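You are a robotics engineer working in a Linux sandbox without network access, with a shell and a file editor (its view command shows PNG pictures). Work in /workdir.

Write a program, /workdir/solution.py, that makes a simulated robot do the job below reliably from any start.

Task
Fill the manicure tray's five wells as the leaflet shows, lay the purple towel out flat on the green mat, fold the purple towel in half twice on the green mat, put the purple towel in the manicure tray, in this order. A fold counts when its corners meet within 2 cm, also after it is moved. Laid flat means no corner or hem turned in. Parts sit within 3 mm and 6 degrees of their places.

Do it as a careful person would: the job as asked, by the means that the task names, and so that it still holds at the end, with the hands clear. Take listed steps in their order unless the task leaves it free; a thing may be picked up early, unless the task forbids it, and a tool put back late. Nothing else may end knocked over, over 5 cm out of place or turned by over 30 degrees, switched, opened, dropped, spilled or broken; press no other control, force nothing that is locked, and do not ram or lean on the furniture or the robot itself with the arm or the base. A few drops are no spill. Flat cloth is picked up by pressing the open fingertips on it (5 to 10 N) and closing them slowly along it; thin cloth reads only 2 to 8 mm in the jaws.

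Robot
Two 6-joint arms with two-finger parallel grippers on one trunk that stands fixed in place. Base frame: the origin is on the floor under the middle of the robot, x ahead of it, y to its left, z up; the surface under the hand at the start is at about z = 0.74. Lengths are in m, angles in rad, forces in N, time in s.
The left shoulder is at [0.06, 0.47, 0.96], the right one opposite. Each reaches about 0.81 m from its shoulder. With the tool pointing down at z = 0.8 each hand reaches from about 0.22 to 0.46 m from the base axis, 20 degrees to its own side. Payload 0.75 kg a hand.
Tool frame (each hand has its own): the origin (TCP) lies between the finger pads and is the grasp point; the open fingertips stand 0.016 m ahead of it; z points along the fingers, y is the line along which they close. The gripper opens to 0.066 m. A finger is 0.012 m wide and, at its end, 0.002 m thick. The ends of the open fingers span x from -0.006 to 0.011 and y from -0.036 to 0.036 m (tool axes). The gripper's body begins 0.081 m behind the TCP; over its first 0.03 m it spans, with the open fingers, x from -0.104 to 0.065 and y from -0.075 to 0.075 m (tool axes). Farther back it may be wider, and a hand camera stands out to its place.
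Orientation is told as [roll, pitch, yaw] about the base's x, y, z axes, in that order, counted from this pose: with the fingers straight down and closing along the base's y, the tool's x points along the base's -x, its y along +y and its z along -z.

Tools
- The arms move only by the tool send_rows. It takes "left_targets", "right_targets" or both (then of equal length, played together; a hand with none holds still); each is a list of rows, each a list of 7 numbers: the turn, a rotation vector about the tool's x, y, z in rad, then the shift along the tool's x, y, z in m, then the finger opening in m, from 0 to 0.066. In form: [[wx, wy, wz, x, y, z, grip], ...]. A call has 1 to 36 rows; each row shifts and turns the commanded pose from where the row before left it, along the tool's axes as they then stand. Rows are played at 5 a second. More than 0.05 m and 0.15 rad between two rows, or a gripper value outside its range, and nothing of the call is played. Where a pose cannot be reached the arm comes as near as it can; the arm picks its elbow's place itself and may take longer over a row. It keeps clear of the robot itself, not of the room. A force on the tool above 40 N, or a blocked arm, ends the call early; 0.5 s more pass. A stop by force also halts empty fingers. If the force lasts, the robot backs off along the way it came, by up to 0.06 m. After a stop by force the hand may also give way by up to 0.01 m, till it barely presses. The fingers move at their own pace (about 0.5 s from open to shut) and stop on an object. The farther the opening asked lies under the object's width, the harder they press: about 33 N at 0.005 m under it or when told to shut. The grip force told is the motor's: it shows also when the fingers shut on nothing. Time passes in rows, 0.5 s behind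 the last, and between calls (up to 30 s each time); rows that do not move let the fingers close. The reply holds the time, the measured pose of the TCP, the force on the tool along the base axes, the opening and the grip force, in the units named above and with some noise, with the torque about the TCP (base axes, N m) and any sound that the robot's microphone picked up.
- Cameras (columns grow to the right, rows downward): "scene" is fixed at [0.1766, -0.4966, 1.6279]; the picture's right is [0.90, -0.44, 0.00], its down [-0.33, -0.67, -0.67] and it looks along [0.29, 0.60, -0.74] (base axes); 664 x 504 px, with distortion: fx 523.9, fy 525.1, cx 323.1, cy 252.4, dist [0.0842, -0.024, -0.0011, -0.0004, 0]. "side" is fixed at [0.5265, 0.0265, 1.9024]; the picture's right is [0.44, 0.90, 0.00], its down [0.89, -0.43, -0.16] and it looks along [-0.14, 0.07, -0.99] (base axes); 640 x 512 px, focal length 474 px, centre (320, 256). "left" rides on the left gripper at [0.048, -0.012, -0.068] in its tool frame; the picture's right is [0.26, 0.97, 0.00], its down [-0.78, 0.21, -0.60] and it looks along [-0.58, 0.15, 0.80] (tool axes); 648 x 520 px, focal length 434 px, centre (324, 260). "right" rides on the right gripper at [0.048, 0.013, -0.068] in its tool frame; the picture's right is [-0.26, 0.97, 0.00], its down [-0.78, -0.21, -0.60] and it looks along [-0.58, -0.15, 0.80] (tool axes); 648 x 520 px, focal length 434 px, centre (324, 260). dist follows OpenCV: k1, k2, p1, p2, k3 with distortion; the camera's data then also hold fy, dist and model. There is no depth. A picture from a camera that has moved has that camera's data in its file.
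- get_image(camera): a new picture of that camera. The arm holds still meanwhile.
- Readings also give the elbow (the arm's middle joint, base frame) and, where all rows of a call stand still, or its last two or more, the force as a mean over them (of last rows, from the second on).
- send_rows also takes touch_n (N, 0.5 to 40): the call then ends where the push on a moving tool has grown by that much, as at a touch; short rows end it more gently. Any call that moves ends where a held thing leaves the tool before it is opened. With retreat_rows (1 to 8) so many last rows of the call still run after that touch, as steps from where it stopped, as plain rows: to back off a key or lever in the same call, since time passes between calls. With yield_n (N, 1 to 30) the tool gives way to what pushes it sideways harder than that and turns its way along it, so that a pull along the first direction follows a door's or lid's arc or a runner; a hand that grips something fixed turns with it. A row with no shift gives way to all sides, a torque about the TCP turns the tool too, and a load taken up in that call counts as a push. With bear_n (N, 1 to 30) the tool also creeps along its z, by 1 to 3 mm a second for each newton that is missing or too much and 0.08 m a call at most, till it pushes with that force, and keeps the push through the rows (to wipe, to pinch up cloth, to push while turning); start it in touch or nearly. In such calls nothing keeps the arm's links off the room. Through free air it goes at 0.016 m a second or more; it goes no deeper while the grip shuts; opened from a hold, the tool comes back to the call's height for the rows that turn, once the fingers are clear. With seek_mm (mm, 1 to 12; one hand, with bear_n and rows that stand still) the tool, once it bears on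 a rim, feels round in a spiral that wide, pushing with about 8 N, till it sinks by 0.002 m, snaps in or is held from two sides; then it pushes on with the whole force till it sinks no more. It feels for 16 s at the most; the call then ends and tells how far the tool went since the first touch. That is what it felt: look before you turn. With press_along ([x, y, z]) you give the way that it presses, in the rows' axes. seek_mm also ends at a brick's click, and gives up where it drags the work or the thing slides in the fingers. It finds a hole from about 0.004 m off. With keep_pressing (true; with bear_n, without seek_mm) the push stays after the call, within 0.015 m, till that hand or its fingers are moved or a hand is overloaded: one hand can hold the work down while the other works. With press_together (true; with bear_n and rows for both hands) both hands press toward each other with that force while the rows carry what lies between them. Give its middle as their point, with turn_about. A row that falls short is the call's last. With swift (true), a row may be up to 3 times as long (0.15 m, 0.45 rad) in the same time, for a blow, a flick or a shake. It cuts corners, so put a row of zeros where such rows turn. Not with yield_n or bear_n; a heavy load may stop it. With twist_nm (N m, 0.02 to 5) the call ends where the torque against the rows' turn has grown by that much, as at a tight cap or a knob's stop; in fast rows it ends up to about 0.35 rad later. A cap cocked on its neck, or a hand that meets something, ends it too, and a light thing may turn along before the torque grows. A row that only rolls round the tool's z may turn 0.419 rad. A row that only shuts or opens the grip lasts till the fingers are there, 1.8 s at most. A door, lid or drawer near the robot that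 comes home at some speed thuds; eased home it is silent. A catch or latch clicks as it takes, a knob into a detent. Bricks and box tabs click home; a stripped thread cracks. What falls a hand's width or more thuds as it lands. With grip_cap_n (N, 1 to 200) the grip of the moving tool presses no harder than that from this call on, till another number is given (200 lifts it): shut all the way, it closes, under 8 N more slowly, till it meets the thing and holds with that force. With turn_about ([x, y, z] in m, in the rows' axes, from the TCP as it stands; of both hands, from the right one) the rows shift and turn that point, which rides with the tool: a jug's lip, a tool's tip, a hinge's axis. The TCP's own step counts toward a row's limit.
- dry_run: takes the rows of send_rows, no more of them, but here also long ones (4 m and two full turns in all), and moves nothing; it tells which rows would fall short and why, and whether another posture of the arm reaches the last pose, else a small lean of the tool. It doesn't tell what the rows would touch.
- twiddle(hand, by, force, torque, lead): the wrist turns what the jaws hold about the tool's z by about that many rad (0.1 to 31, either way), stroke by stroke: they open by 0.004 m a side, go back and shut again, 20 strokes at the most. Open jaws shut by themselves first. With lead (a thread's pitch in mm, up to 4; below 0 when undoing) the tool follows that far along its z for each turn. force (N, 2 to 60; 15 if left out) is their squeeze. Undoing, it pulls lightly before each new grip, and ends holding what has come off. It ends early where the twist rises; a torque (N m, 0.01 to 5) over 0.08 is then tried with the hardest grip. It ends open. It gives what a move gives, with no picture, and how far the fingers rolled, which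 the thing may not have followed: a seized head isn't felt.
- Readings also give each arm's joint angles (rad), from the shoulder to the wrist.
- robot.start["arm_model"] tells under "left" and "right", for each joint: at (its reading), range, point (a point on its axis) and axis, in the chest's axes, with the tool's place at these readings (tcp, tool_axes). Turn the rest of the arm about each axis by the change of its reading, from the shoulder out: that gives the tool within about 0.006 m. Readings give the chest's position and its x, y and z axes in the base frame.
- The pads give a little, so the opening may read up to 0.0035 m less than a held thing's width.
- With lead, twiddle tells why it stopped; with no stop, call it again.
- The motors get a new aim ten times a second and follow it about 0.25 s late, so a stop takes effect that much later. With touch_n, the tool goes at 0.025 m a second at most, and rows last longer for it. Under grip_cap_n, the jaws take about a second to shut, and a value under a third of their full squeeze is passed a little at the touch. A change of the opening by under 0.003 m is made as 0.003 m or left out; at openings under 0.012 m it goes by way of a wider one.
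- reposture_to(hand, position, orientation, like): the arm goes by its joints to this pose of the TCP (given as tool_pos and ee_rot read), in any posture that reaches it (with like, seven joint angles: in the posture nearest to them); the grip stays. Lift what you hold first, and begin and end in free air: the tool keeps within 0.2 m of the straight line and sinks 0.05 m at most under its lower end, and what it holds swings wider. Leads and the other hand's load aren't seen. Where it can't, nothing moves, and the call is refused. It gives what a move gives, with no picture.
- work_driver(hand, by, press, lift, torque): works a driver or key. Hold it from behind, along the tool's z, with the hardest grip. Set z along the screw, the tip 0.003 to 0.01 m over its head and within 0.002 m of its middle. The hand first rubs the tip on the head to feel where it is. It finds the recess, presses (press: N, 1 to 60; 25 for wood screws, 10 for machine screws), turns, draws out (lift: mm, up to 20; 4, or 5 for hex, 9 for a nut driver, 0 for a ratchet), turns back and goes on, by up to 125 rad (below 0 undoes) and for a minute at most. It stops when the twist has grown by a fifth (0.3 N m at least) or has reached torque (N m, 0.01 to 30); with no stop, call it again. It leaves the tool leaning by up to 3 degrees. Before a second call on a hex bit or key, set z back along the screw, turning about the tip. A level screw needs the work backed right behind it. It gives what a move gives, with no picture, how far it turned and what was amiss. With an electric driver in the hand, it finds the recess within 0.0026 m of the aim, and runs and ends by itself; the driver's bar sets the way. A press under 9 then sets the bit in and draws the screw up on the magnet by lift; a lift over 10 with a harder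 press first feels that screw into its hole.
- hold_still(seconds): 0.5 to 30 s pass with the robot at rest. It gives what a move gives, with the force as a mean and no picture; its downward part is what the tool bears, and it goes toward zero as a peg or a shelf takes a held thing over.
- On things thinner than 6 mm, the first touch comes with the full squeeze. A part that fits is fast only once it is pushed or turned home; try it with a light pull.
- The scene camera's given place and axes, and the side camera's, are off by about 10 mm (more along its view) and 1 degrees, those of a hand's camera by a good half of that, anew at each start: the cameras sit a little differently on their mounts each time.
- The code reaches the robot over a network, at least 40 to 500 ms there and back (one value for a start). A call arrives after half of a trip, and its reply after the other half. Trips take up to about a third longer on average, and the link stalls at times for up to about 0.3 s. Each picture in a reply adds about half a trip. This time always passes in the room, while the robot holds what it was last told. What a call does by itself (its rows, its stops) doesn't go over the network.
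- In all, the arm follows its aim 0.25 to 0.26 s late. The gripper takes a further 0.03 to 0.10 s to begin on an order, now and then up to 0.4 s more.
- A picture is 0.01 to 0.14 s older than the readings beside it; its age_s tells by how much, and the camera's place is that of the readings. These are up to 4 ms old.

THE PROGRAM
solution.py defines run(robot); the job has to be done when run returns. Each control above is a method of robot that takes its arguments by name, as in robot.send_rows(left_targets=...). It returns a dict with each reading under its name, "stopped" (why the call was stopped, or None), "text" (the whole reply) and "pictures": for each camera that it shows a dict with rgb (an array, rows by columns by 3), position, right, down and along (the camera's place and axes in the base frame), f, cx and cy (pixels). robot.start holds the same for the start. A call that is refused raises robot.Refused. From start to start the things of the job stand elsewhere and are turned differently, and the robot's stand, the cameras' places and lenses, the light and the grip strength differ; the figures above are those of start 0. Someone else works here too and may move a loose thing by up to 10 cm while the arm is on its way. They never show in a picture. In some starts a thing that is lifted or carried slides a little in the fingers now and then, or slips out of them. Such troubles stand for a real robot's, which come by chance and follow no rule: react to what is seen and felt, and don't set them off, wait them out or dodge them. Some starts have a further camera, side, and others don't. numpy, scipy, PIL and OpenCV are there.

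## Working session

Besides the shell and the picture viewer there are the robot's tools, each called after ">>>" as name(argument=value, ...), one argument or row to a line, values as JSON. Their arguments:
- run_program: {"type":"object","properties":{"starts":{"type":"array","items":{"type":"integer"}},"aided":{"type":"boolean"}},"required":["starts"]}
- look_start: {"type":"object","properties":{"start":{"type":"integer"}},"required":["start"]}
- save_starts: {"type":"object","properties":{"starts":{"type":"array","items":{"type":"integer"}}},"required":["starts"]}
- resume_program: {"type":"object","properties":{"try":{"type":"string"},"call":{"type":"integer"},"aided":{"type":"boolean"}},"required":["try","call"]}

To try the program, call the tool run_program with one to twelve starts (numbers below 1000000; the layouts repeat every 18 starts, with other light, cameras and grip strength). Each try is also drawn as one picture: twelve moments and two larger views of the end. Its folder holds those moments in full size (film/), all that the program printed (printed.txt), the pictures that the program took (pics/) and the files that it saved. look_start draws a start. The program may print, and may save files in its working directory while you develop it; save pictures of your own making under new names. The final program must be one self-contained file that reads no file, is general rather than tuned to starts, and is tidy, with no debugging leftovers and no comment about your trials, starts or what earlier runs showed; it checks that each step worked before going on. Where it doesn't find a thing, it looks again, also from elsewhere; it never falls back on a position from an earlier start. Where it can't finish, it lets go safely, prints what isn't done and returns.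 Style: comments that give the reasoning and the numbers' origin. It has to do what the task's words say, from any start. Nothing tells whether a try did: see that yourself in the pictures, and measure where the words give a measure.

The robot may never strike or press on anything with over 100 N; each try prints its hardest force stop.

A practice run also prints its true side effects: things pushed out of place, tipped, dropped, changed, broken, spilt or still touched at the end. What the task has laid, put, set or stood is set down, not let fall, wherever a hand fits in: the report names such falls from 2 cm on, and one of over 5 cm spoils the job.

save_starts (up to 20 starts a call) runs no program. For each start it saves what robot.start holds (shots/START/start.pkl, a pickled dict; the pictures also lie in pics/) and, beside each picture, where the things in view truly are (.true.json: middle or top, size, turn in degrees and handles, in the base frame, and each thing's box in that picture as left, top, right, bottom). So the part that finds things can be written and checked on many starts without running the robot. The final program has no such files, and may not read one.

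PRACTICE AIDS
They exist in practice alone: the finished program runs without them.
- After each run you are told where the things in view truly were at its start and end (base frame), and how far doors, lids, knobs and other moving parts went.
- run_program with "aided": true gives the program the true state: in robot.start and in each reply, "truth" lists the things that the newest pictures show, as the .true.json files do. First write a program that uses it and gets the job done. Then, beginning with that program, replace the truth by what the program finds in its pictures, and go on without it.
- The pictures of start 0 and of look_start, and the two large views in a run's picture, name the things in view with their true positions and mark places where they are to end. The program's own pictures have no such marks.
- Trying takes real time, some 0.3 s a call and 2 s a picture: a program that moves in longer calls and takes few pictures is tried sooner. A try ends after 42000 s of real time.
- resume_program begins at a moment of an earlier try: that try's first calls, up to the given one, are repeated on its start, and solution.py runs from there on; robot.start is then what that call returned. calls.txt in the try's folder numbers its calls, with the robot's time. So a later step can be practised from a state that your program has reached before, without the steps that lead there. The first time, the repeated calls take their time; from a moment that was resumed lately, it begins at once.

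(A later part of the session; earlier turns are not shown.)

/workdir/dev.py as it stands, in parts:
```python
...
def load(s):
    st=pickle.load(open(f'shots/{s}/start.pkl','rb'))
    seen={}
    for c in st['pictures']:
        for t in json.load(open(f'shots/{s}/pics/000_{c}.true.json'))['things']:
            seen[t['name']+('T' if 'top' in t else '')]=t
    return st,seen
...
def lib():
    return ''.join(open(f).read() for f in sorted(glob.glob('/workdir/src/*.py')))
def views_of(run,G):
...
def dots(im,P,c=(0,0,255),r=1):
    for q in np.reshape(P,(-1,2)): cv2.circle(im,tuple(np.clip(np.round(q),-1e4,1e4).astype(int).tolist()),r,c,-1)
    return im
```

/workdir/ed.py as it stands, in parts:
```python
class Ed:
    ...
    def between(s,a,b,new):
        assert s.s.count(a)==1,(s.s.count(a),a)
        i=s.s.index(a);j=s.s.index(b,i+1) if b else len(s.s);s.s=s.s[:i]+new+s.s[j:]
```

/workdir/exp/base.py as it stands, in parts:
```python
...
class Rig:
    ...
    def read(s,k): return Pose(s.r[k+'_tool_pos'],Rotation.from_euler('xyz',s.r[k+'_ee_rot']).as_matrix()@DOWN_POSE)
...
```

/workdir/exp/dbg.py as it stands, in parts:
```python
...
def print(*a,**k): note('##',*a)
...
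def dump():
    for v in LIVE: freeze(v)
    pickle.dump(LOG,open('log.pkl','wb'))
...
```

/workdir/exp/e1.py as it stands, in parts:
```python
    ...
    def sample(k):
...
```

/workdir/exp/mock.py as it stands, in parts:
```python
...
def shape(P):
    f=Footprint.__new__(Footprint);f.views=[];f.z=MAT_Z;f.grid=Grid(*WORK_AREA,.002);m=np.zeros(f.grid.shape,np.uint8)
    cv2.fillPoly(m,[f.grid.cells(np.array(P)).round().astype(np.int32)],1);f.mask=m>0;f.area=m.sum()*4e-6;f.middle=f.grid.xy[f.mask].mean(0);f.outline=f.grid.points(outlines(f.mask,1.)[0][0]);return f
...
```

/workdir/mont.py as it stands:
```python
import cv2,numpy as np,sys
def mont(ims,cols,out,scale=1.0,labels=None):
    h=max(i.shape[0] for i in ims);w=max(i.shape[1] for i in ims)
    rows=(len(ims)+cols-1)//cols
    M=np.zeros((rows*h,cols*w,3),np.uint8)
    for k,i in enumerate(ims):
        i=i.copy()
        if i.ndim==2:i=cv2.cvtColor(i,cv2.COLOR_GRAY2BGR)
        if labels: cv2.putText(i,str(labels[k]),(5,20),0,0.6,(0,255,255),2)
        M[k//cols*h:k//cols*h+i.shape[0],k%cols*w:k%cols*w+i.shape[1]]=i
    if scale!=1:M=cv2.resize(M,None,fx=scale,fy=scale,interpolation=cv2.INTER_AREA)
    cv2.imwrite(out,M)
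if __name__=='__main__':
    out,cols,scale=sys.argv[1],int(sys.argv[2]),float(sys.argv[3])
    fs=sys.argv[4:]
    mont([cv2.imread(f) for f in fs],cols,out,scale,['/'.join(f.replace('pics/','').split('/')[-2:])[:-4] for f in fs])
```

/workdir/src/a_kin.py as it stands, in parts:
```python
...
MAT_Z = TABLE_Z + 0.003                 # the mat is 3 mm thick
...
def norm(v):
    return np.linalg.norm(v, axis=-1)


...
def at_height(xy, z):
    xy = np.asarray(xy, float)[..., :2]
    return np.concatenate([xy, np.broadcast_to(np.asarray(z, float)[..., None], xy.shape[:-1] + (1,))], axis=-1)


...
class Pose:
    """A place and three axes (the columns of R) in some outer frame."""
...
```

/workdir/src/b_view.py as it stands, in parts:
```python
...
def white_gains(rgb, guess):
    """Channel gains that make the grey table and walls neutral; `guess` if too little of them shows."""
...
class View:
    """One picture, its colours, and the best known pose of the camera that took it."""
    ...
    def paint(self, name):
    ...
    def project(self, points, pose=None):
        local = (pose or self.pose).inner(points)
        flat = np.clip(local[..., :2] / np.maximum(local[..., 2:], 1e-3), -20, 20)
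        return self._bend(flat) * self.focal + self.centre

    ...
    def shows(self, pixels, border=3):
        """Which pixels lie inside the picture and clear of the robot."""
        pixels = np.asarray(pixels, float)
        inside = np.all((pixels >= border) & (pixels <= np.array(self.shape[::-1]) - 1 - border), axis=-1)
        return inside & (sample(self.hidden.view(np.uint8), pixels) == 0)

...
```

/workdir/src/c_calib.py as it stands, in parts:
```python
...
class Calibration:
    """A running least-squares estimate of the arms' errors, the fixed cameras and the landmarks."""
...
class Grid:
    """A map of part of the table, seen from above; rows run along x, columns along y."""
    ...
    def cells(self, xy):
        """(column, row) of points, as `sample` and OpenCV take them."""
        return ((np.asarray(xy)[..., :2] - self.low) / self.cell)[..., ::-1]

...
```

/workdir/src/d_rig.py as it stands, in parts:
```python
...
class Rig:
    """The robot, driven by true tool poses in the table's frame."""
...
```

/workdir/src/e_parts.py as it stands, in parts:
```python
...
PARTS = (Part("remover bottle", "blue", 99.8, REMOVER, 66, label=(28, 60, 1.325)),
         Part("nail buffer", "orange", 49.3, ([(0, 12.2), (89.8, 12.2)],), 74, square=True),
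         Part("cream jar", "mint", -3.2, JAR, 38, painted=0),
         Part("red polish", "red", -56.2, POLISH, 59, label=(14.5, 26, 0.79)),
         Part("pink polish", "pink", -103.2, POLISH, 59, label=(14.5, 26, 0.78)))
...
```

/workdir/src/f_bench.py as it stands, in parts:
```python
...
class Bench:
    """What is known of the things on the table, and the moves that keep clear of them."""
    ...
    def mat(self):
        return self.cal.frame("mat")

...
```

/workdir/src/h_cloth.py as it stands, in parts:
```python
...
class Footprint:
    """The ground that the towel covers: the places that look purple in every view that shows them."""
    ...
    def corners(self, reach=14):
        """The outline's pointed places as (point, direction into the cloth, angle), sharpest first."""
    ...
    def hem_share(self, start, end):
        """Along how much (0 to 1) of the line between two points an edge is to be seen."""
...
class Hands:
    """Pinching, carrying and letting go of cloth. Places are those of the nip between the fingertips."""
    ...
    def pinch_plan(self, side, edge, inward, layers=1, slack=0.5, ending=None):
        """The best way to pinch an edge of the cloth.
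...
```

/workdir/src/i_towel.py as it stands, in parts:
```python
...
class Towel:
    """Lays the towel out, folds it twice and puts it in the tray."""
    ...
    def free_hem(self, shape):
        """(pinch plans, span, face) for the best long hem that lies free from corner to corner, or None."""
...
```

>>> save_starts(
  starts=[860,861,862,863,864,865,866,867,868,869,870,871,872,873,874,875,876,877,878,879],
)

```text
shots/860: start.pkl, pics/000_scene.true.json, pics/000_right.true.json, pics/000_left.true.json, pics/000_side.true.json
shots/861: start.pkl, pics/000_scene.true.json, pics/000_right.true.json, pics/000_left.true.json, pics/000_side.true.json
shots/862: start.pkl, pics/000_scene.true.json, pics/000_right.true.json, pics/000_left.true.json, pics/000_side.true.json
shots/863: start.pkl, pics/000_scene.true.json, pics/000_right.true.json, pics/000_left.true.json, pics/000_side.true.json
shots/864: start.pkl, pics/000_scene.true.json, pics/000_right.true.json, pics/000_left.true.json, pics/000_side.true.json
shots/865: start.pkl, pics/000_scene.true.json, pics/000_right.true.json, pics/000_left.true.json, pics/000_side.true.json
shots/866: start.pkl, pics/000_scene.true.json, pics/000_right.true.json, pics/000_left.true.json, pics/000_side.true.json
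shots/867: start.pkl, pics/000_scene.true.json, pics/000_right.true.json, pics/000_left.true.json, pics/000_side.true.json
shots/868: start.pkl, pics/000_scene.true.json, pics/000_right.true.json, pics/000_left.true.json, pics/000_side.true.json
shots/869: start.pkl, pics/000_scene.true.json, pics/000_right.true.json, pics/000_left.true.json, pics/000_side.true.json
shots/870: start.pkl, pics/000_scene.true.json, pics/000_right.true.json, pics/000_left.true.json, pics/000_side.true.json
shots/871: start.pkl, pics/000_scene.true.json, pics/000_right.true.json, pics/000_left.true.json, pics/000_side.true.json
shots/872: start.pkl, pics/000_scene.true.json, pics/000_right.true.json, pics/000_left.true.json, pics/000_side.true.json
shots/873: start.pkl, pics/000_scene.true.json, pics/000_right.true.json, pics/000_left.true.json, pics/000_side.true.json
shots/874: start.pkl, pics/000_scene.true.json, pics/000_right.true.json, pics/000_left.true.json, pics/000_side.true.json
shots/875: start.pkl, pics/000_scene.true.json, pics/000_right.true.json, pics/000_left.true.json, pics/000_side.true.json
shots/876: start.pkl, pics/000_scene.true.json, pics/000_right.true.json, pics/000_left.true.json, pics/000_side.true.json
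shots/877: start.pkl, pics/000_scene.true.json, pics/000_right.true.json, pics/000_left.true.json, pics/000_side.true.json
shots/878: start.pkl, pics/000_scene.true.json, pics/000_right.true.json, pics/000_left.true.json, pics/000_side.true.json
shots/879: start.pkl, pics/000_scene.true.json, pics/000_right.true.json, pics/000_left.true.json, pics/000_side.true.json
```

>>> save_starts(
  starts=[880,881,882,883,884,885,886,887,888,889,890,891,892,893,894,895,896,897,898,899],
)

```text
shots/880: start.pkl, pics/000_scene.true.json, pics/000_right.true.json, pics/000_left.true.json, pics/000_side.true.json
shots/881: start.pkl, pics/000_scene.true.json, pics/000_right.true.json, pics/000_left.true.json, pics/000_side.true.json
shots/882: start.pkl, pics/000_scene.true.json, pics/000_right.true.json, pics/000_left.true.json, pics/000_side.true.json
shots/883: start.pkl, pics/000_scene.true.json, pics/000_right.true.json, pics/000_left.true.json, pics/000_side.true.json
shots/884: start.pkl, pics/000_scene.true.json, pics/000_right.true.json, pics/000_left.true.json, pics/000_side.true.json
shots/885: start.pkl, pics/000_scene.true.json, pics/000_right.true.json, pics/000_left.true.json, pics/000_side.true.json
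shots/886: start.pkl, pics/000_scene.true.json, pics/000_right.true.json, pics/000_left.true.json, pics/000_side.true.json
shots/887: start.pkl, pics/000_scene.true.json, pics/000_right.true.json, pics/000_left.true.json, pics/000_side.true.json
shots/888: start.pkl, pics/000_scene.true.json, pics/000_right.true.json, pics/000_left.true.json, pics/000_side.true.json
shots/889: start.pkl, pics/000_scene.true.json, pics/000_right.true.json, pics/000_left.true.json, pics/000_side.true.json
shots/890: start.pkl, pics/000_scene.true.json, pics/000_right.true.json, pics/000_left.true.json, pics/000_side.true.json
shots/891: start.pkl, pics/000_scene.true.json, pics/000_right.true.json, pics/000_left.true.json, pics/000_side.true.json
shots/892: start.pkl, pics/000_scene.true.json, pics/000_right.true.json, pics/000_left.true.json, pics/000_side.true.json
shots/893: start.pkl, pics/000_scene.true.json, pics/000_right.true.json, pics/000_left.true.json, pics/000_side.true.json
shots/894: start.pkl, pics/000_scene.true.json, pics/000_right.true.json, pics/000_left.true.json, pics/000_side.true.json
shots/895: start.pkl, pics/000_scene.true.json, pics/000_right.true.json, pics/000_left.true.json, pics/000_side.true.json
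shots/896: start.pkl, pics/000_scene.true.json, pics/000_right.true.json, pics/000_left.true.json, pics/000_side.true.json
shots/897: start.pkl, pics/000_scene.true.json, pics/000_right.true.json, pics/000_left.true.json, pics/000_side.true.json
shots/898: start.pkl, pics/000_scene.true.json, pics/000_right.true.json, pics/000_left.true.json, pics/000_side.true.json
shots/899: start.pkl, pics/000_scene.true.json, pics/000_right.true.json, pics/000_left.true.json, pics/000_side.true.json
```

```bash
cd /workdir && cat > exp/wb2.py <<'E'
from dev import *
exec(lib())
np.set_printoptions(precision=2,suppress=True,linewidth=200)
R=[];K=[]
for s in sorted(map(int,os.listdir('shots'))):
    st,seen=load(s); m=np.array(seen['green matT']['top'])
    if len(st['pictures'])<4: print(s,list(st['pictures']))
    for c,p in sorted(st['pictures'].items()):
        v=View(c,p); raw=np.asarray(p['rgb'],np.float32)
        g=Grid((m[0]-.16,m[1]-.2),(m[0]+.16,m[1]+.2),.005).xy.reshape(-1,2)
        px=v.project(at_height(g,.742)); px=px[v.shows(px)]
        col=sample(raw,px); ok=col[:,1]>.6*np.percentile(col[:,1],90)
        nz=sample(np.abs(raw-cv2.GaussianBlur(raw,(0,0),1.5))[...,1],px[ok]).mean()
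        gr=raw[...,1]; sh=np.percentile(np.abs(np.diff(gr,axis=1)),99.7)/max(1,np.percentile(np.abs(gr[:,6:]-gr[:,:-6]),99))
        R.append(np.r_[np.median(col[ok],0),nz,sh,np.mean(raw.max(2)>=254),np.percentile(gr,1)]);K.append((s,c))
R=np.array(R);pickle.dump((K,R),open('wb.pkl','wb'))
F=np.c_[np.log(R[:,1]),np.log(R[:,0]/R[:,1]),np.log(R[:,2]/R[:,1]),np.log(R[:,3]+.01),R[:,4],R[:,6]]
for cam in ('left','right','scene','side'):
    I=[i for i,k in enumerate(K) if k[1]==cam];md=np.median(F[I],0);sd=1.48*np.median(np.abs(F[I]-md),0)+1e-3
    print(cam,md,sd)
    for i in I:
        z=(F[i]-md)/sd
        if np.abs(z).max()>3.3: print('   ',K[i],R[i],'z',z.round(1))
E
python3 - < exp/wb2.py
```

```text
Traceback (most recent call last):
  File "<stdin>", line 6, in <module>
KeyError: 'green matT'
```

```bash
cd /workdir && sed -i "s/    st,seen=load(s); m=np.array(seen\['green matT'\]\['top'\])/    st,seen=load(s)\n    if 'green matT' not in seen: print(s,'no mat',list(seen));continue\n    m=np.array(seen['green matT']['top'])/" exp/wb2.py && python3 - < exp/wb2.py
```

```text
874 no mat ['manicure tray', 'red polish bottle', 'remover bottle', 'cuticle cream jar', 'pink polish bottle', 'nail buffer block', 'purple towel', 'manicure trayT']
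left [ 5.   -0.35 -0.21  0.21  0.59 24.  ] [0.11 0.04 0.04 0.37 0.14 4.44]
    (12, 'left') [133.72 188.92 159.62   0.92   0.5    0.05  39.  ] z [ 2.2  0.1  0.9 -0.7 -0.7  3.4]
    (105, 'left') [ 92.27 159.03 146.54   1.02   0.54   0.    29.  ] z [ 0.6 -4.8  2.9 -0.5 -0.4  1.1]
    (867, 'left') [ 84.99 141.05 124.53   0.63   0.39   0.    24.  ] z [-0.5 -3.8  2.  -1.8 -1.4  0. ]
    (894, 'left') [138.35 195.2  160.83   1.36   0.54   0.08  41.  ] z [ 2.5  0.1  0.4  0.3 -0.4  3.8]
    (895, 'left') [119.69 177.17 146.37   1.7    0.57   0.05  39.  ] z [ 1.6 -1.1  0.4  0.9 -0.1  3.4]
right [ 4.91 -0.36 -0.21  0.21  0.62 19.  ] [0.13 0.04 0.04 0.42 0.12 4.44]
    (854, 'right') [108.32 184.37 169.46   1.58   0.62   0.09  30.  ] z [ 2.3 -4.5  3.4  0.6  0.1  2.5]
    (873, 'right') [ 61.19 113.   108.16   1.19   0.46   0.    19.  ] z [-1.4 -6.6  4.5 -0.1 -1.3  0. ]
    (877, 'right') [ 82.38 135.09 120.15   1.73   0.95   0.    15.  ] z [-0.1 -3.5  2.5  0.8  2.8 -0.9]
scene [ 4.85 -0.37 -0.21  0.74  0.66 26.  ] [0.12 0.04 0.04 0.34 0.15 4.44]
    (11, 'scene') [ 94.11 129.59  99.3    0.59   0.77   0.    22.  ] z [ 0.1  1.2 -1.4 -3.7  0.7 -0.9]
    (30, 'scene') [ 76.66 117.03 104.42   0.65   0.56   0.    23.  ] z [-0.7 -1.6  2.5 -3.4 -0.7 -0.7]
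    (36, 'scene') [83.79 95.46 82.41  2.38  0.55  0.   25.  ] z [-2.4  6.5  1.7  0.4 -0.7 -0.2]
    (804, 'scene') [104.8  158.1  138.1    2.07   0.67   0.    41.  ] z [ 1.8 -1.3  2.  -0.   0.1  3.4]
    (829, 'scene') [102.48 129.56 118.06   2.87   0.54   0.    33.  ] z [ 0.1  3.6  3.1  0.9 -0.8  1.6]
    (852, 'scene') [ 88.83 125.89 100.98   0.6    0.69   0.    21.  ] z [-0.1  0.5 -0.2 -3.6  0.2 -1.1]
    (869, 'scene') [113.   163.   129.43   1.94   0.65   0.    42.  ] z [ 2.  -0.  -0.5 -0.2 -0.1  3.6]
    (876, 'scene') [106.97 124.15 114.09   2.12   0.77   0.    35.  ] z [-0.2  6.   3.3  0.1  0.7  2. ]
    (893, 'scene') [ 76.   113.    94.     0.6    0.62   0.    20.  ] z [-1.  -0.9  0.7 -3.6 -0.3 -1.4]
side [ 4.91 -0.36 -0.21  0.4   0.85 28.  ] [0.12 0.03 0.04 0.37 0.18 7.4 ]
    (15, 'side') [254.59 254.57 254.53   1.14   0.92   0.87 216.  ] z [ 5.1 11.   5.9 -0.7  0.4 25.4]
```

```bash
cd /workdir && python3 - <<'E'
from dev import *
L=[(873,'right'),(873,'left'),(854,'right'),(867,'left'),(877,'right'),(874,'scene'),(874,'left'),(874,'right'),(876,'scene'),(894,'left'),(874,'side'),(15,'side')]
mont([cv2.resize(cv2.imread(f'shots/{s}/pics/000_{c}.png'),(648,520)) for s,c in L],4,'v/m.png',.5,[f'{s} {c}' for s,c in L])
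E
```

```text
(no output)
```

View /workdir/v/m.png

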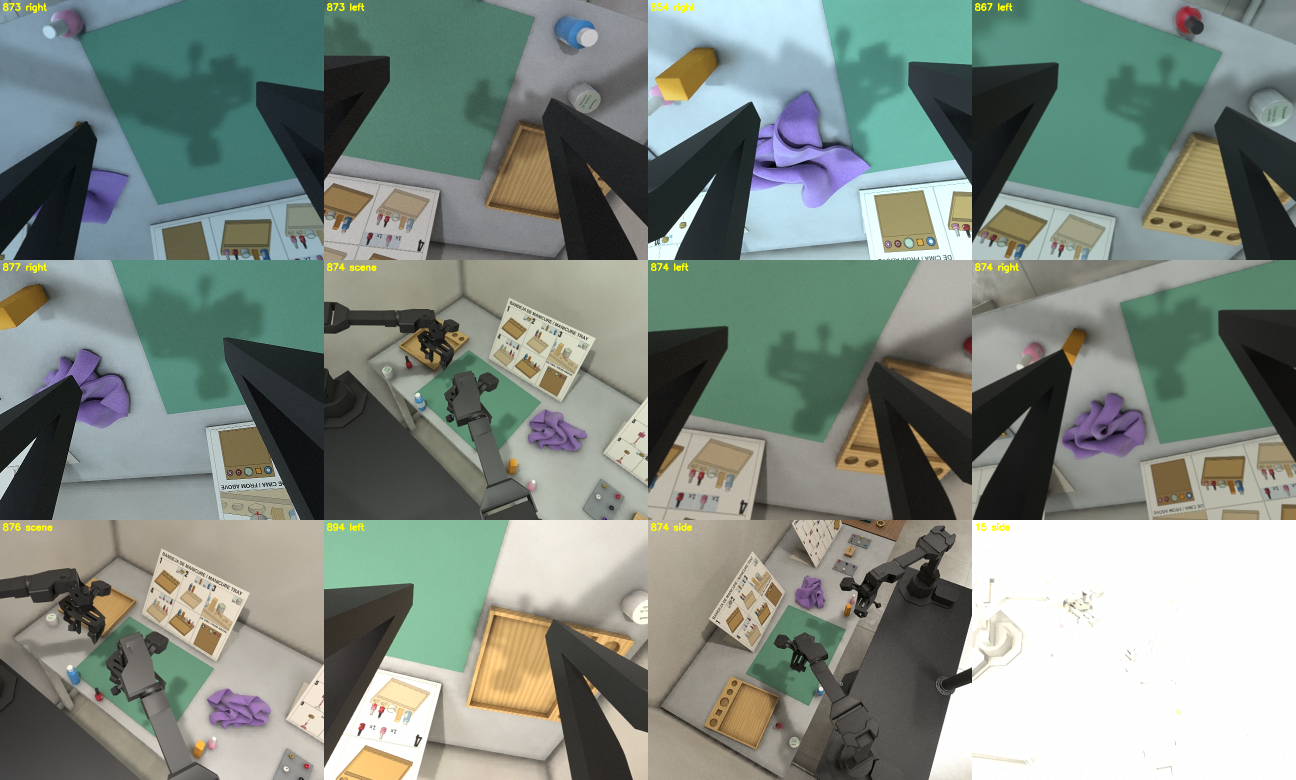

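```bash
cd /workdir && python3 - <<'E'
from ed import Ed
with Ed('b_view.py') as r:
    r.between('def white_gains(','class View:','''def white_gains(rgb, guess):
    """Channel gains that make the grey table and walls neutral; `guess` if too little of them shows."""
    def grey(gains, spread):
        return usable & (np.ptp(shares * gains, axis=1) < spread)

    pixels = rgb[::4, ::4].reshape(-1, 3).astype(np.float32) + 0.5
    shares = pixels / pixels.mean(1, keepdims=True)
    # Casts run from a lamp's yellow to a camera's strong cyan. They hardly touch the share
    # of green, which rules out the mat and the towel.
    usable = (pixels.mean(1) > 75) & (pixels.max(1) < 250) & (np.abs(shares[:, 1] - 1.01) < 0.07)
    if guess is None:
        guess = max(np.linspace([0.88, 1.0, 1.16], [1.5, 0.94, 0.78], 20), key=lambda gains: grey(gains, 0.12).sum())
    gains = guess
    for spread in (0.2, 0.12):
        if grey(gains, spread).mean() < 0.06:
            return guess
        gains = 1 / np.median(shares[grey(gains, spread)], axis=0)
    return gains


''')
E
grep -n "class View" src/b_view.py; cat ed.py; cat > exp/wb3.py <<'E'
from dev import *
exec(lib())
np.set_printoptions(precision=2,suppress=True,linewidth=200)
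K,R=pickle.load(open('wb.pkl','rb'));out=[]
for (s,c),r in zip(K,R):
    p=load(s)[0]['pictures'][c];g=white_gains(np.asarray(p['rgb']),None);m=r[:3]*g
    out.append(np.log(m[[0,2]]/m[1]))
    if abs(g[0]-.97)>.1 or np.abs(out[-1]-[-.39,-.16]).max()>.07: print(s,c,g,out[-1])
print(np.median(out,0),np.std(out,0))
for run in ('101_start105','101_start92'):
    L=pickle.load(open(f'runs/{run}/log.pkl','rb'));G={};D={}
    for i,e in enumerate(L):
        G[e['cam']]=white_gains(cv2.imdecode(e['pic']['rgb'],1),G.get(e['cam']));D.setdefault(e['cam'],[]).append(np.r_[G[e['cam']],G[e['cam']]-e['gains']])
    for c in D: print(run,c,len(D[c]),*np.percentile(D[c],[0,50,100],axis=0))
E
python3 - < exp/wb3.py
```

```text
79:class View:
class Ed:
    def __init__(s,f): s.f='/workdir/src/'+f; s.s=open(s.f).read()
    def __enter__(s): return s
    def __exit__(s,t,*a):
        if t is None: open(s.f,'w').write(s.s)
    def __call__(s,a,b):
        assert s.s.count(a)==1,(s.s.count(a),a)
        s.s=s.s.replace(a,b)
    def between(s,a,b,new):
        assert s.s.count(a)==1,(s.s.count(a),a)
        i=s.s.index(a);j=s.s.index(b,i+1) if b else len(s.s);s.s=s.s[:i]+new+s.s[j:]
15 side [1.01 0.99 1.08] [0.02 0.09]
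36 scene [0.9  0.99 1.14] [-0.23 -0.01]
105 left [1.13 0.97 0.92] [-0.39 -0.14]
829 scene [0.97 0.99 1.05] [-0.25 -0.03]
854 right [1.15 0.97 0.91] [-0.37 -0.15]
867 left [1.08 0.97 0.96] [-0.39 -0.14]
873 right [1.18 0.98 0.88] [-0.42 -0.15]
876 scene [0.94 0.99 1.08] [-0.2  0. ]
897 scene [0.87 1.   1.19] [-0.4  -0.14]
[-0.4  -0.14] [0.03 0.02]
101_start105 left 294 [ 1.08  0.96  0.9  -0.01 -0.02 -0.21] [ 1.14  0.97  0.92  0.05  0.01 -0.04] [1.15 0.98 0.96 0.2  0.03 0.01]
101_start105 right 164 [ 0.93  1.    1.03 -0.   -0.   -0.  ] [ 0.94  1.    1.07 -0.    0.   -0.  ] [0.97 1.   1.08 0.   0.   0.  ]
101_start105 scene 16 [ 0.93  0.99  1.08  0.    0.   -0.  ] [ 0.93  0.99  1.08  0.    0.   -0.  ] [ 0.94  0.99  1.08  0.    0.   -0.  ]
101_start105 side 16 [ 0.96  1.    1.04 -0.    0.    0.  ] [ 0.96  1.    1.04 -0.    0.    0.  ] [ 0.96  1.    1.05 -0.    0.    0.  ]
101_start92 left 224 [ 0.88  1.    1.09 -0.   -0.   -0.  ] [ 0.9   1.    1.12 -0.    0.    0.  ] [0.92 1.01 1.16 0.   0.   0.01]
101_start92 right 124 [ 0.88  0.99  1.1  -0.   -0.   -0.  ] [ 0.9   1.    1.13 -0.    0.    0.  ] [0.92 1.   1.17 0.   0.   0.01]
101_start92 scene 13 [ 0.9   0.99  1.13 -0.    0.   -0.  ] [ 0.9   0.99  1.13 -0.    0.   -0.  ] [ 0.9   0.99  1.13 -0.    0.   -0.  ]
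101_start92 side 13 [ 0.92  0.99  1.11 -0.    0.   -0.  ] [ 0.92  0.99  1.11 -0.    0.   -0.  ] [ 0.92  0.99  1.12 -0.    0.    0.  ]
```

```bash
cd /workdir && cat exp/tc.py; grep -c "" runs/101_start103/notes.txt; grep -n "free_hem\|hang \|CKPT open\|first\|##\|!!" runs/101_start103/notes.txt | cut -c1-170 | head -70
```

```text
import re,glob,os
for f in sorted(glob.glob('runs/%s_*/notes.txt'%os.environ.get('R','101'))):
    s=re.search(r'start(\d+)',f)[1]+':'
    for l in open(f):
        m=re.match(r'\[\d+ (\d+)s',l)
        if not m: continue
        t=m[1]
        if 'CKPT open_out' in l: s+='\n   %s O'%t
        elif ' hang ' in l and '##' not in l: s+=' %s%s'%(l.split()[4][0],l.split()[6][2:4])
        elif 'CKPT spread' in l: s+=' S%s'%t
        elif 'SPREAD' in l: s+=' %s=%s'%(l.split()[4],re.search(r'SPREAD (\d+)',l)[1])
        elif 'measured' in l and 'RESULT' in l: s+=' m'+l.split()[-1]
        elif 'ACCEPT' in l: s+=' ACCEPT '+l.split()[-1]
        elif '##' in l: s+=' !'+l.split('##')[1].replace('towel: ','').strip()[:60]
    print(s)
384
79:[328 520s v121] CKPT open_out
80:[328 520s v121] first right 0.05
83:[347 558s v125] hang right L 0.320 nip [433.4 -27.7 534.1] 485,-43,577 479,37,365 369,25,217 417,-98,358 open 0.14 top 589
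87:[373 606s v131] hang left L 0.481 nip [434.   24.4 537.4] 454,-20,81 396,44,336 436,29,536 493,39,175 open 0.12 top 549
93:[399 659s v137] free_hem ({'left': array([520.1, 271.3, 758.2]), 'right': array([325.1, -14.5, 758.2])}, (np.float64(0.3330362305679046), 0.0))
100:[421 707s v141] free_hem ({'left': array([381.5, 258.9, 758.2]), 'right': array([ 327.5, -110.7,  758.2])}, (np.float64(0.3698182895471954), 0.0))
135:[523 916s v161] ## towel: its corners do not meet
138:[530 930s v163] CKPT open_out
139:[530 930s v163] first left 0.038
142:[548 963s v167] hang left L 0.410 nip [433.6  25.5 536.4] 343,27,173 428,39,548 455,17,547 364,-44,201 open 0.09 top 556
146:[574 1007s v173] hang right L 0.449 nip [432.  -22.9 534.7] 408,-46,262 425,-41,60 469,48,193 424,-12,534 open 0.12 top 546
152:[600 1064s v179] free_hem None
154:[600 1064s v179] CKPT open_out
155:[600 1064s v179] first right 0.05
158:[617 1097s v183] hang right L 0.455 nip [433.3 -24.3 533.3] 397,-49,271 476,19,80 349,-17,214 399,-30,544 open 0.13 top 554
164:[642 1152s v189] free_hem None
166:[642 1152s v189] CKPT open_out
167:[642 1152s v189] first left 0.05
169:[651 1172s v189] !! send_rows stopped in row 11 (left hand): the force on the tool passed its limit at 40 N (the readings are from after the stop); the commanded pose
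170:[651 1172s v189] ## towel: a move ended early: stopped in row 11 (left hand): the force on the tool passed its limit at 40 N (the readings are from after the stop); t
174:[663 1196s v193] CKPT open_out
175:[663 1196s v193] first right 0.05
178:[680 1229s v197] hang right L 0.452 nip [433.5 -21.6 537.6] 400,-53,273 454,43,87 377,-63,217 414,-25,548 open 0.13 top 557
184:[706 1285s v203] free_hem None
186:[706 1285s v203] CKPT open_out
187:[706 1285s v203] first left 0.05
190:[724 1316s v207] hang left L 0.481 nip [435.5  24.7 535. ] 434,33,542 414,-28,174 457,84,73 359,44,312 open 0.11 top 557
196:[749 1370s v213] free_hem None
198:[749 1370s v213] CKPT open_out
199:[749 1370s v213] first left 0.05
202:[767 1400s v217] hang left L 0.481 nip [435.7  25.9 536.8] 427,40,547 389,2,163 454,27,58 357,14,293 open 0.08 top 547
208:[792 1452s v223] free_hem ({'left': array([517.8, 274.5, 758.2]), 'right': array([296.7, -23.5, 758.2])}, (np.float64(0.3661505481408249), 0.0))
243:[892 1654s v243] ## towel: its corners do not meet
246:[899 1668s v245] CKPT open_out
247:[899 1668s v245] first left 0.038
250:[917 1701s v249] hang left L 0.481 nip [434.5  26.5 535.6] 446,16,542 496,40,174 421,-6,84 472,-26,308 open 0.1 top 555
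256:[943 1755s v255] free_hem ({'left': array([360.9, 132.6, 758.2]), 'right': array([ 547.5, -186.1,  758.2])}, (np.float64(0.36403928293050297), 0.0))
292:[1048 1968s v277] ## towel: its corners do not meet
295:[1055 1983s v279] CKPT open_out
296:[1055 1983s v279] first left 0.038
299:[1073 2017s v283] hang left L 0.433 nip [432.1  27.1 534.9] 438,14,535 335,-14,182 356,-10,166 425,39,544 open 0.09 top 548
302:[1087 2043s v285] ## towel: the towel is not in the fingers
305:[1098 2068s v287] CKPT open_out
306:[1098 2068s v287] first right 0.05
309:[1116 2101s v291] hang right L 0.394 nip [433.2 -21.2 536.5] 428,-11,533 351,-46,174 352,-25,181 411,-31,551 open 0.09 top 559
313:[1142 2146s v297] hang left L 0.481 nip [431.   26.  536.5] 479,19,59 367,69,270 423,42,548 478,69,181 open 0.1 top 548
319:[1167 2199s v303] free_hem None
321:[1167 2199s v303] CKPT open_out
322:[1167 2199s v303] first right 0.05
325:[1185 2231s v307] hang right L 0.451 nip [431.4 -18.5 536.9] 413,-25,551 447,-75,179 471,44,65 456,-114,294 open 0.11 top 551
331:[1211 2287s v313] free_hem ({'left': array([516.2, 262.8, 758.2]), 'right': array([306.8, -29.6, 758.2])}, (np.float64(0.356067882578591), 0.0))
382:[1354 2587s v346] ## towel: its corners have come apart in the tray
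383:[1354 2587s v346] ## time
```

```bash
cd /workdir && cat > exp/fh1.py <<'E'
import re
from dev import *
exec(lib())
CASES=[]
for f in sorted(glob.glob('runs/10[01]_*/notes.txt')):
    prev=None;run=f.split('/')[1]
    L=open(f).read().split('\n')
    for i,l in enumerate(L):
        m=re.match(r'\[\d+ (\d+)s v(\d+)',l)
        if not m: continue
        if ' hang ' in l and '##' not in l: prev=float(l.split()[6])
        if ' up ' in l: lastup=int(m[2])
        if 'free_hem' in l and prev:
            CASES.append((run,lastup,int(m[2]),prev,'None' not in l));prev=None
        if '##' in l: prev=None
pickle.dump(CASES,open('fh.pkl','wb'))
print(len(CASES),sum(c[4] for c in CASES))
for lo,hi in((0,.455),(.455,.47),(.47,.48),(.48,1)):
    print(lo,hi,[int(c[4]) for c in CASES if lo<=c[3]<hi].count(1),len([c for c in CASES if lo<=c[3]<hi]))
ims=[];lab=[];cur=None
for k,(run,a,b,Lh,ok) in enumerate(CASES):
    if ok or run[:3]!='101': continue
    if run!=cur: V=views_of(run,globals());cur=run
    vs=[V[i] for i in range(a,b)]
    g=Grid((.2,-.3),(.72,.38),.002);P=at_height(g.xy,MAT_Z+.006);im=np.zeros(g.shape+(3,));best=np.zeros(g.shape)
    for v in vs:
        px=v.project(P);w=v.shows(px)*(1+.01*v.idx%3)*(v.shows(px)&(sample(v.paint('purple').view(np.uint8),px)>.5)).sum();m=w>best;im[m]=sample(v.bgr,px)[m];best=np.maximum(w,best)
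    im=im.astype(np.uint8).copy();C=np.array(vs[-1].e['truth']['purple towel']['own_corners'])
    for i,q in enumerate(g.cells(C)): dots(im,q,[(0,255,0),(0,255,255),(0,0,255),(255,255,0)][i],3)
    ims.append(im[::-1,::-1].copy());lab.append(f'{k} {run[9:]} {Lh}')
mont(ims[:20],5,'v/m.png',.9,lab[:20]);print(len(ims))
E
python3 - < exp/fh1.py
```

```text
117 97
0 0.455 8 15
0.455 0.47 20 23
0.47 0.48 14 16
0.48 1 55 63
15
```

View /workdir/v/m.png

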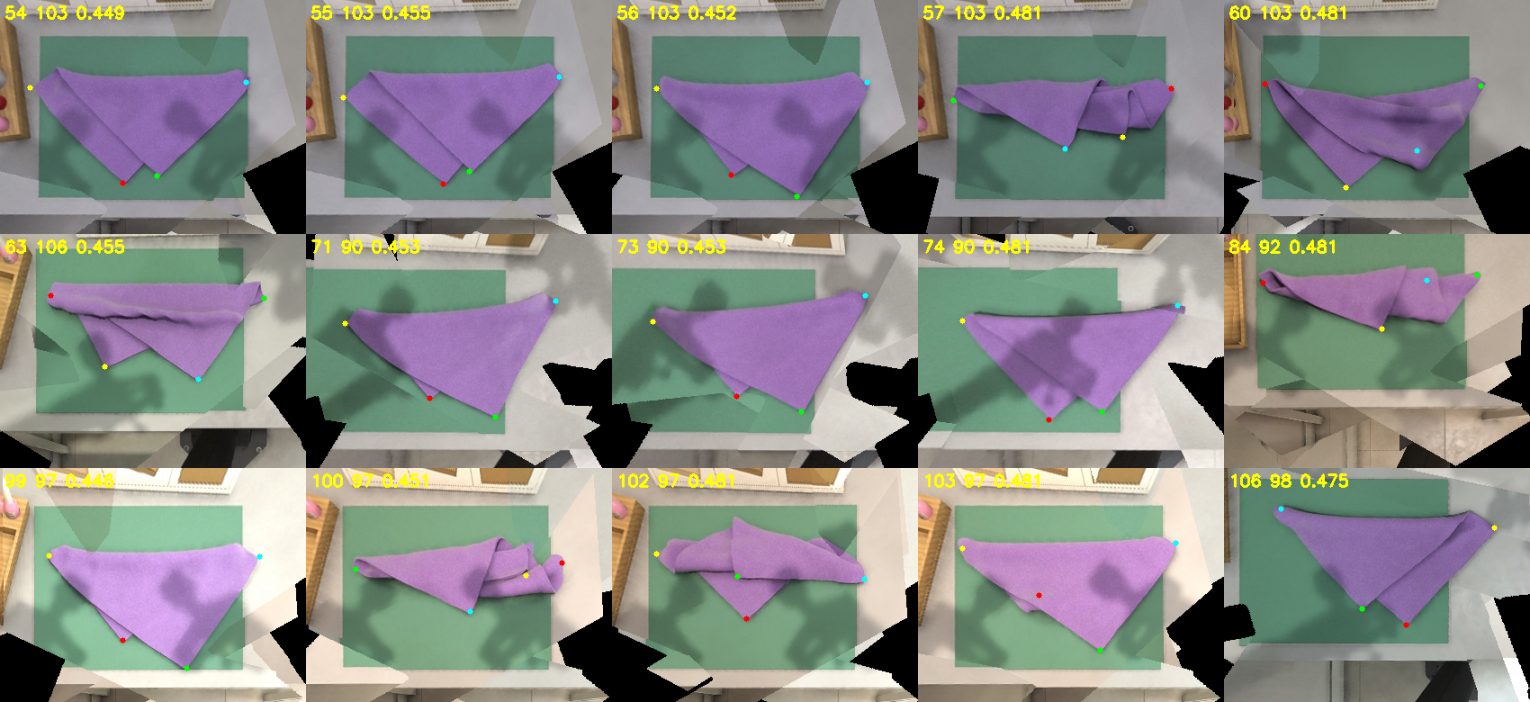

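```bash
cd /workdir && cat exp/mock.py | head -40; cat exp/inlib.py
```

```text
from dev import *
import time,sys,traceback
exec(lib());ATTEMPTS=1
np.set_printoptions(precision=3,suppress=True,linewidth=200)
class Fake:
    class Refused(Exception): pass
    def __init__(s,st):
        s.start=st;s.r={k:v for k,v in st.items() if k!='pictures'};s.p={k:read_pose(st,k) for k in SHOULDER};s.t=0;s.worst={};s.tag=''
    def send_rows(s,**kw):
        n=0;T={k:kw[k+'_targets'] for k in SHOULDER if k+'_targets' in kw};n=len(next(iter(T.values())))
        tag='/'.join(f.name for f in traceback.extract_stack()[1:-3])[-45:]
        for i in range(n):
            for k in T:
                r=np.array(T[k][i]);assert norm(r[:3])<=.15 and norm(r[3:6])<=.05 and 0<=r[6]<=.066,r
                q0=joints_for(k,s.p[k]);s.p[k]=s.p[k]@Pose(r[3:6],turn(r[:3]));s.r[k+'_width']=max(r[6],.008)
                q=joints_for(k,s.p[k])
                for nm,val,lim in(('room',B.room(k,s.p[k],r[6],['tray'],True),.004),('jump',-abs(q-q0).max(),-.7),('reach',reachable(k,s.p[k],-.004,RESERVE+.01)*1.,.5),('apart',B.apart(k,s.p[k],s.p[OTHER[k]]),.04)):
                    if val<lim: s.worst[nm,k,tag]=min(s.worst.get((nm,k,tag),9),round(float(val),3))
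                s.r[k+'_joint angles']=np.insert(q,2,0);s.r[k+'_tool_pos']=s.p[k].p;s.r[k+'_ee_rot']=Rotation.from_matrix(s.p[k].R@DOWN_POSE).as_euler('xyz')
        s.t+=n/5+.6;s.r['stopped']=None;return dict(s.r)
    def reposture_to(s,**k): s.r['stopped']=None;return dict(s.r)
    def get_image(s,camera): return s.start
def shape(P):
    f=Footprint.__new__(Footprint);f.views=[];f.z=MAT_Z;f.grid=Grid(*WORK_AREA,.002);m=np.zeros(f.grid.shape,np.uint8)
    cv2.fillPoly(m,[f.grid.cells(np.array(P)).round().astype(np.int32)],1);f.mask=m>0;f.area=m.sum()*4e-6;f.middle=f.grid.xy[f.mask].mean(0);f.outline=f.grid.points(outlines(f.mask,1.)[0][0]);return f
def box(x0,x1,y0,y1): return shape([[x0,y0],[x1,y0],[x1,y1],[x0,y1]])
Bench.register=Bench.tray_in_place=lambda s,v:True
MM=[]
def ground_corners(v,f,g):
    print('   views',*['%s%d/%d/%d'%(w.camera[0],np.degrees(heading(-f.inner(p))),np.degrees(np.arcsin(unit(f.inner(p)+[0,0,.018])[2])),norm(f.inner(p))*1000) for w,p in zip(v,CAM[-len(v):])]);return np.array([[.002,.006]])
CAM=[];_lk=Rig.look
def look(s,k,p=None):
    if k in SHOULDER: CAM.append((s.aim[k]@s.cal.mount[k]).p)
    return _lk(s,k,p)
Rig.look=look
def find_corners(v,f): return np.array([[0,0,0],[0,.004,-.004],[.003,MM.pop(0),.01]])
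Footprint.covers0=Footprint.covers;Footprint.covers=lambda s,p:s.covers0(p) if np.ndim(p)>1 else False
for st_i in map(int,os.environ['S'].split()):
    st,seen=load(st_i);rb=Fake(st);rig=Rig(rb);B=Bench(rig);t0=time.time()
    mx,my=seen['green matT']['top'][:2];tr=seen['manicure tray']
from dev import *
exec(lib())
np.set_printoptions(precision=0,suppress=True,linewidth=200)
S=pickle.load(open('insp_all.pkl','rb'))
def mkview(e):
    p=dict(e['pic']);p['rgb']=cv2.imdecode(p['rgb'],1)
    v=View(e['cam'],p,e['gains']);v.pose=Pose(*e['pose']);v.hidden=np.unpackbits(e['hidden'])[:v.shape[0]*v.shape[1]].reshape(v.shape)>0;v.bgr=p['rgb'][:,:,::-1].copy();return v
def case(i):
    d=S[i];b=Bench.__new__(Bench);b.cal=Calibration.__new__(Calibration);b.cal.x=d['x'];b.cal.slot=d['slot']
    return [mkview(e) for e in d['E']],Pose(*d['frame']),b.ground,d['T']
f3=lambda P:' '.join(','.join('%d'%round(x*1000) for x in p) for p in np.atleast_2d(P))
```

```bash
cd /workdir && cat > exp/fhlib.py <<'E'
from dev import *
exec(lib())
np.set_printoptions(precision=2,suppress=True,linewidth=200)
def _dec(o):
    return Pose(o[1],o[2]) if o[0]=='P' else PARTS[o[1]] if o[0]=='Q' else {_dec(k):_dec(v) for k,v in o[1]} if o[0]=='D' else o[1]
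def towel_at(run,n):
    f=min(glob.glob(f'runs/{run}/ckpt_*.pkl'),key=lambda f:abs(int(f.split('_')[-1][:-4])-n));d=pickle.load(open(f,'rb'))
    g=Rig.__new__(Rig);vars(g).update(_dec(d['rig']));g.reply=d['reply'];g.cal=Calibration.__new__(Calibration);vars(g.cal).update(_dec(d['cal']))
    b=Bench(g);b.places=_dec(d['places']);t=Towel.__new__(Towel);t.bench=b;t.rig=g;h=t.hands=Hands.__new__(Hands);h.bench=b;h.rig=g;h.holding={};t.loose_end=np.full(2,np.inf);return t
E
cat > exp/fh2.py <<'E'
exec(open('exp/fhlib.py').read())
CASES=pickle.load(open('fh.pkl','rb'))
for k in (54,55,56,60,71,73,74,99,103,106):
    run,a,b,Lh,ok=CASES[k];V=views_of(run,globals());shape=Footprint([V[i] for i in range(a,b)]);t=towel_at(run,V.log[b-1]['n'])
    print(k,run,'mat',t.bench.mat.p,*['%d,%d:%d'%(*(c[0]*1000),np.degrees(c[2])) for c in shape.corners()],t.free_hem(shape) is not None)
    for right,left in itertools.permutations([c for c in shape.corners() if c[2]<2.4],2):
        L=norm(left[0]-right[0])
        if left[0][1]-right[0][1]<.12 or not .3<L<.43: continue
        print('     ',right[0],left[0],'L %.3f share %.2f'%(L,shape.hem_share(right[0],left[0])),[round(t.hands.pinch_plan(s,*c[:2],slack=.7,ending=0.).cost,2) for s,c in(('left',left),('right',right))],[round(t.hands.pinch_plan(s,*c[:2],slack=1.2,ending=0.).cost,2) for s,c in(('left',left),('right',right))])
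E
python3 - < exp/fh2.py
```

```text
54 101_start103 mat [0.46 0.06 0.74] 523,302:90 539,-171:92 332,24:99 317,102:100 557,250:140 False
      [ 0.54 -0.17] [0.32 0.1 ] L 0.353 share 0.25 [np.float64(0.0), np.float64(0.0)] [np.float64(0.0), np.float64(0.0)]
      [0.33 0.02] [0.52 0.3 ] L 0.338 share 0.42 [np.float64(0.13), np.float64(0.0)] [np.float64(0.13), np.float64(0.0)]
55 101_start103 mat [0.46 0.06 0.74] 504,288:93 547,-187:97 315,70:98 342,8:113 549,234:142 False
      [ 0.55 -0.19] [0.32 0.07] L 0.347 share 0.33 [np.float64(0.0), np.float64(0.0)] [np.float64(0.0), np.float64(0.0)]
      [0.34 0.01] [0.5  0.29] L 0.324 share 0.33 [np.float64(0.0), np.float64(0.0)] [np.float64(0.0), np.float64(0.0)]
56 101_start103 mat [0.46 0.06 0.74] 535,267:82 287,-36:97 533,-191:99 334,107:100 552,-150:134 False
      [ 0.29 -0.04] [0.54 0.27] L 0.392 share 0.33 [np.float64(0.0), np.float64(0.0)] [np.float64(0.0), np.float64(0.0)]
      [ 0.53 -0.19] [0.33 0.11] L 0.359 share 0.08 [np.float64(0.0), np.float64(0.0)] [np.float64(0.0), np.float64(0.0)]
      [ 0.55 -0.15] [0.54 0.27] L 0.418 share 1.00 [np.float64(0.0), np.float64(0.0)] [np.float64(0.0), np.float64(0.0)]
      [ 0.55 -0.15] [0.33 0.11] L 0.338 share 0.17 [np.float64(0.0), np.float64(0.0)] [np.float64(0.0), np.float64(0.0)]
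60 101_start103 mat [0.46 0.06 0.74] 533,279:70 533,-193:82 308,102:100 344,-55:107 False
      [ 0.53 -0.19] [0.31 0.1 ] L 0.372 share 0.25 [np.float64(0.0), np.float64(0.0)] [np.float64(0.0), np.float64(0.0)]
      [ 0.34 -0.06] [0.53 0.28] L 0.385 share 0.42 [np.float64(0.0), np.float64(0.0)] [np.float64(0.0), np.float64(0.0)]
71 101_start90 mat [0.46 0.17 0.74] 526,285:92 314,-43:98 565,-177:100 358,103:111 585,-142:130 False
      [ 0.31 -0.04] [0.53 0.29] L 0.392 share 0.42 [np.float64(0.0), np.float64(0.0)] [np.float64(0.0), np.float64(0.0)]
      [ 0.57 -0.18] [0.36 0.1 ] L 0.350 share 0.00 [np.float64(0.0), np.float64(0.0)] [np.float64(0.0), np.float64(0.0)]
      [ 0.59 -0.14] [0.36 0.1 ] L 0.335 share 0.00 [np.float64(0.0), np.float64(0.03)] [np.float64(0.0), np.float64(0.03)]
73 101_start90 mat [0.46 0.17 0.74] 532,283:93 581,-185:96 327,-43:97 362,99:99 False
      [ 0.58 -0.19] [0.36 0.1 ] L 0.360 share 0.08 [np.float64(0.0), np.float64(0.0)] [np.float64(0.0), np.float64(0.0)]
      [ 0.33 -0.04] [0.53 0.28] L 0.386 share 0.58 [np.float64(0.0), np.float64(0.0)] [np.float64(0.0), np.float64(0.0)]
74 101_start90 mat [0.46 0.17 0.74] 557,-199:67 528,275:83 326,-31:95 311,83:96 False
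      [ 0.56 -0.2 ] [0.31 0.08] L 0.376 share 0.17 [np.float64(0.0), np.float64(0.0)] [np.float64(0.0), np.float64(0.0)]
      [ 0.33 -0.03] [0.53 0.28] L 0.367 share 0.42 [np.float64(0.0), np.float64(0.0)] [np.float64(0.0), np.float64(0.0)]
99 101_start97 mat [0.46 0.07 0.74] 529,265:81 274,-35:92 517,-195:96 338,105:111 545,-144:141 False
      [ 0.27 -0.04] [0.53 0.27] L 0.395 share 0.42 [np.float64(0.0), np.float64(0.0)] [np.float64(0.0), np.float64(0.0)]
      [ 0.52 -0.2 ] [0.34 0.11] L 0.351 share 0.00 [np.float64(0.0), np.float64(0.0)] [np.float64(0.0), np.float64(0.0)]
103 101_start97 mat [0.46 0.07 0.74] 549,279:78 316,-26:97 544,-193:99 402,136:133 False
      [ 0.32 -0.03] [0.55 0.28] L 0.385 share 0.50 [np.float64(0.0), np.float64(0.0)] [np.float64(0.0), np.float64(0.0)]
      [ 0.54 -0.19] [0.4  0.14] L 0.358 share 0.08 [np.float64(0.0), np.float64(0.0)] [np.float64(0.0), np.float64(0.0)]
106 101_start98 mat [0.51 0.12 0.74] 631,251:48 583,-219:87 375,-28:95 410,70:107 617,-170:134 False
      [ 0.58 -0.22] [0.41 0.07] L 0.337 share 0.58 [np.float64(0.0), np.float64(0.0)] [np.float64(0.0), np.float64(0.0)]
      [ 0.38 -0.03] [0.63 0.25] L 0.379 share 0.33 [np.float64(0.01), np.float64(0.0)] [np.float64(0.01), np.float64(0.0)]
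      [ 0.62 -0.17] [0.63 0.25] L 0.422 share 1.00 [np.float64(0.01), np.float64(0.11)] [np.float64(0.01), np.float64(0.11)]
      [ 0.62 -0.17] [0.41 0.07] L 0.317 share 1.00 [np.float64(0.0), np.float64(0.11)] [np.float64(0.0), np.float64(0.11)]
```

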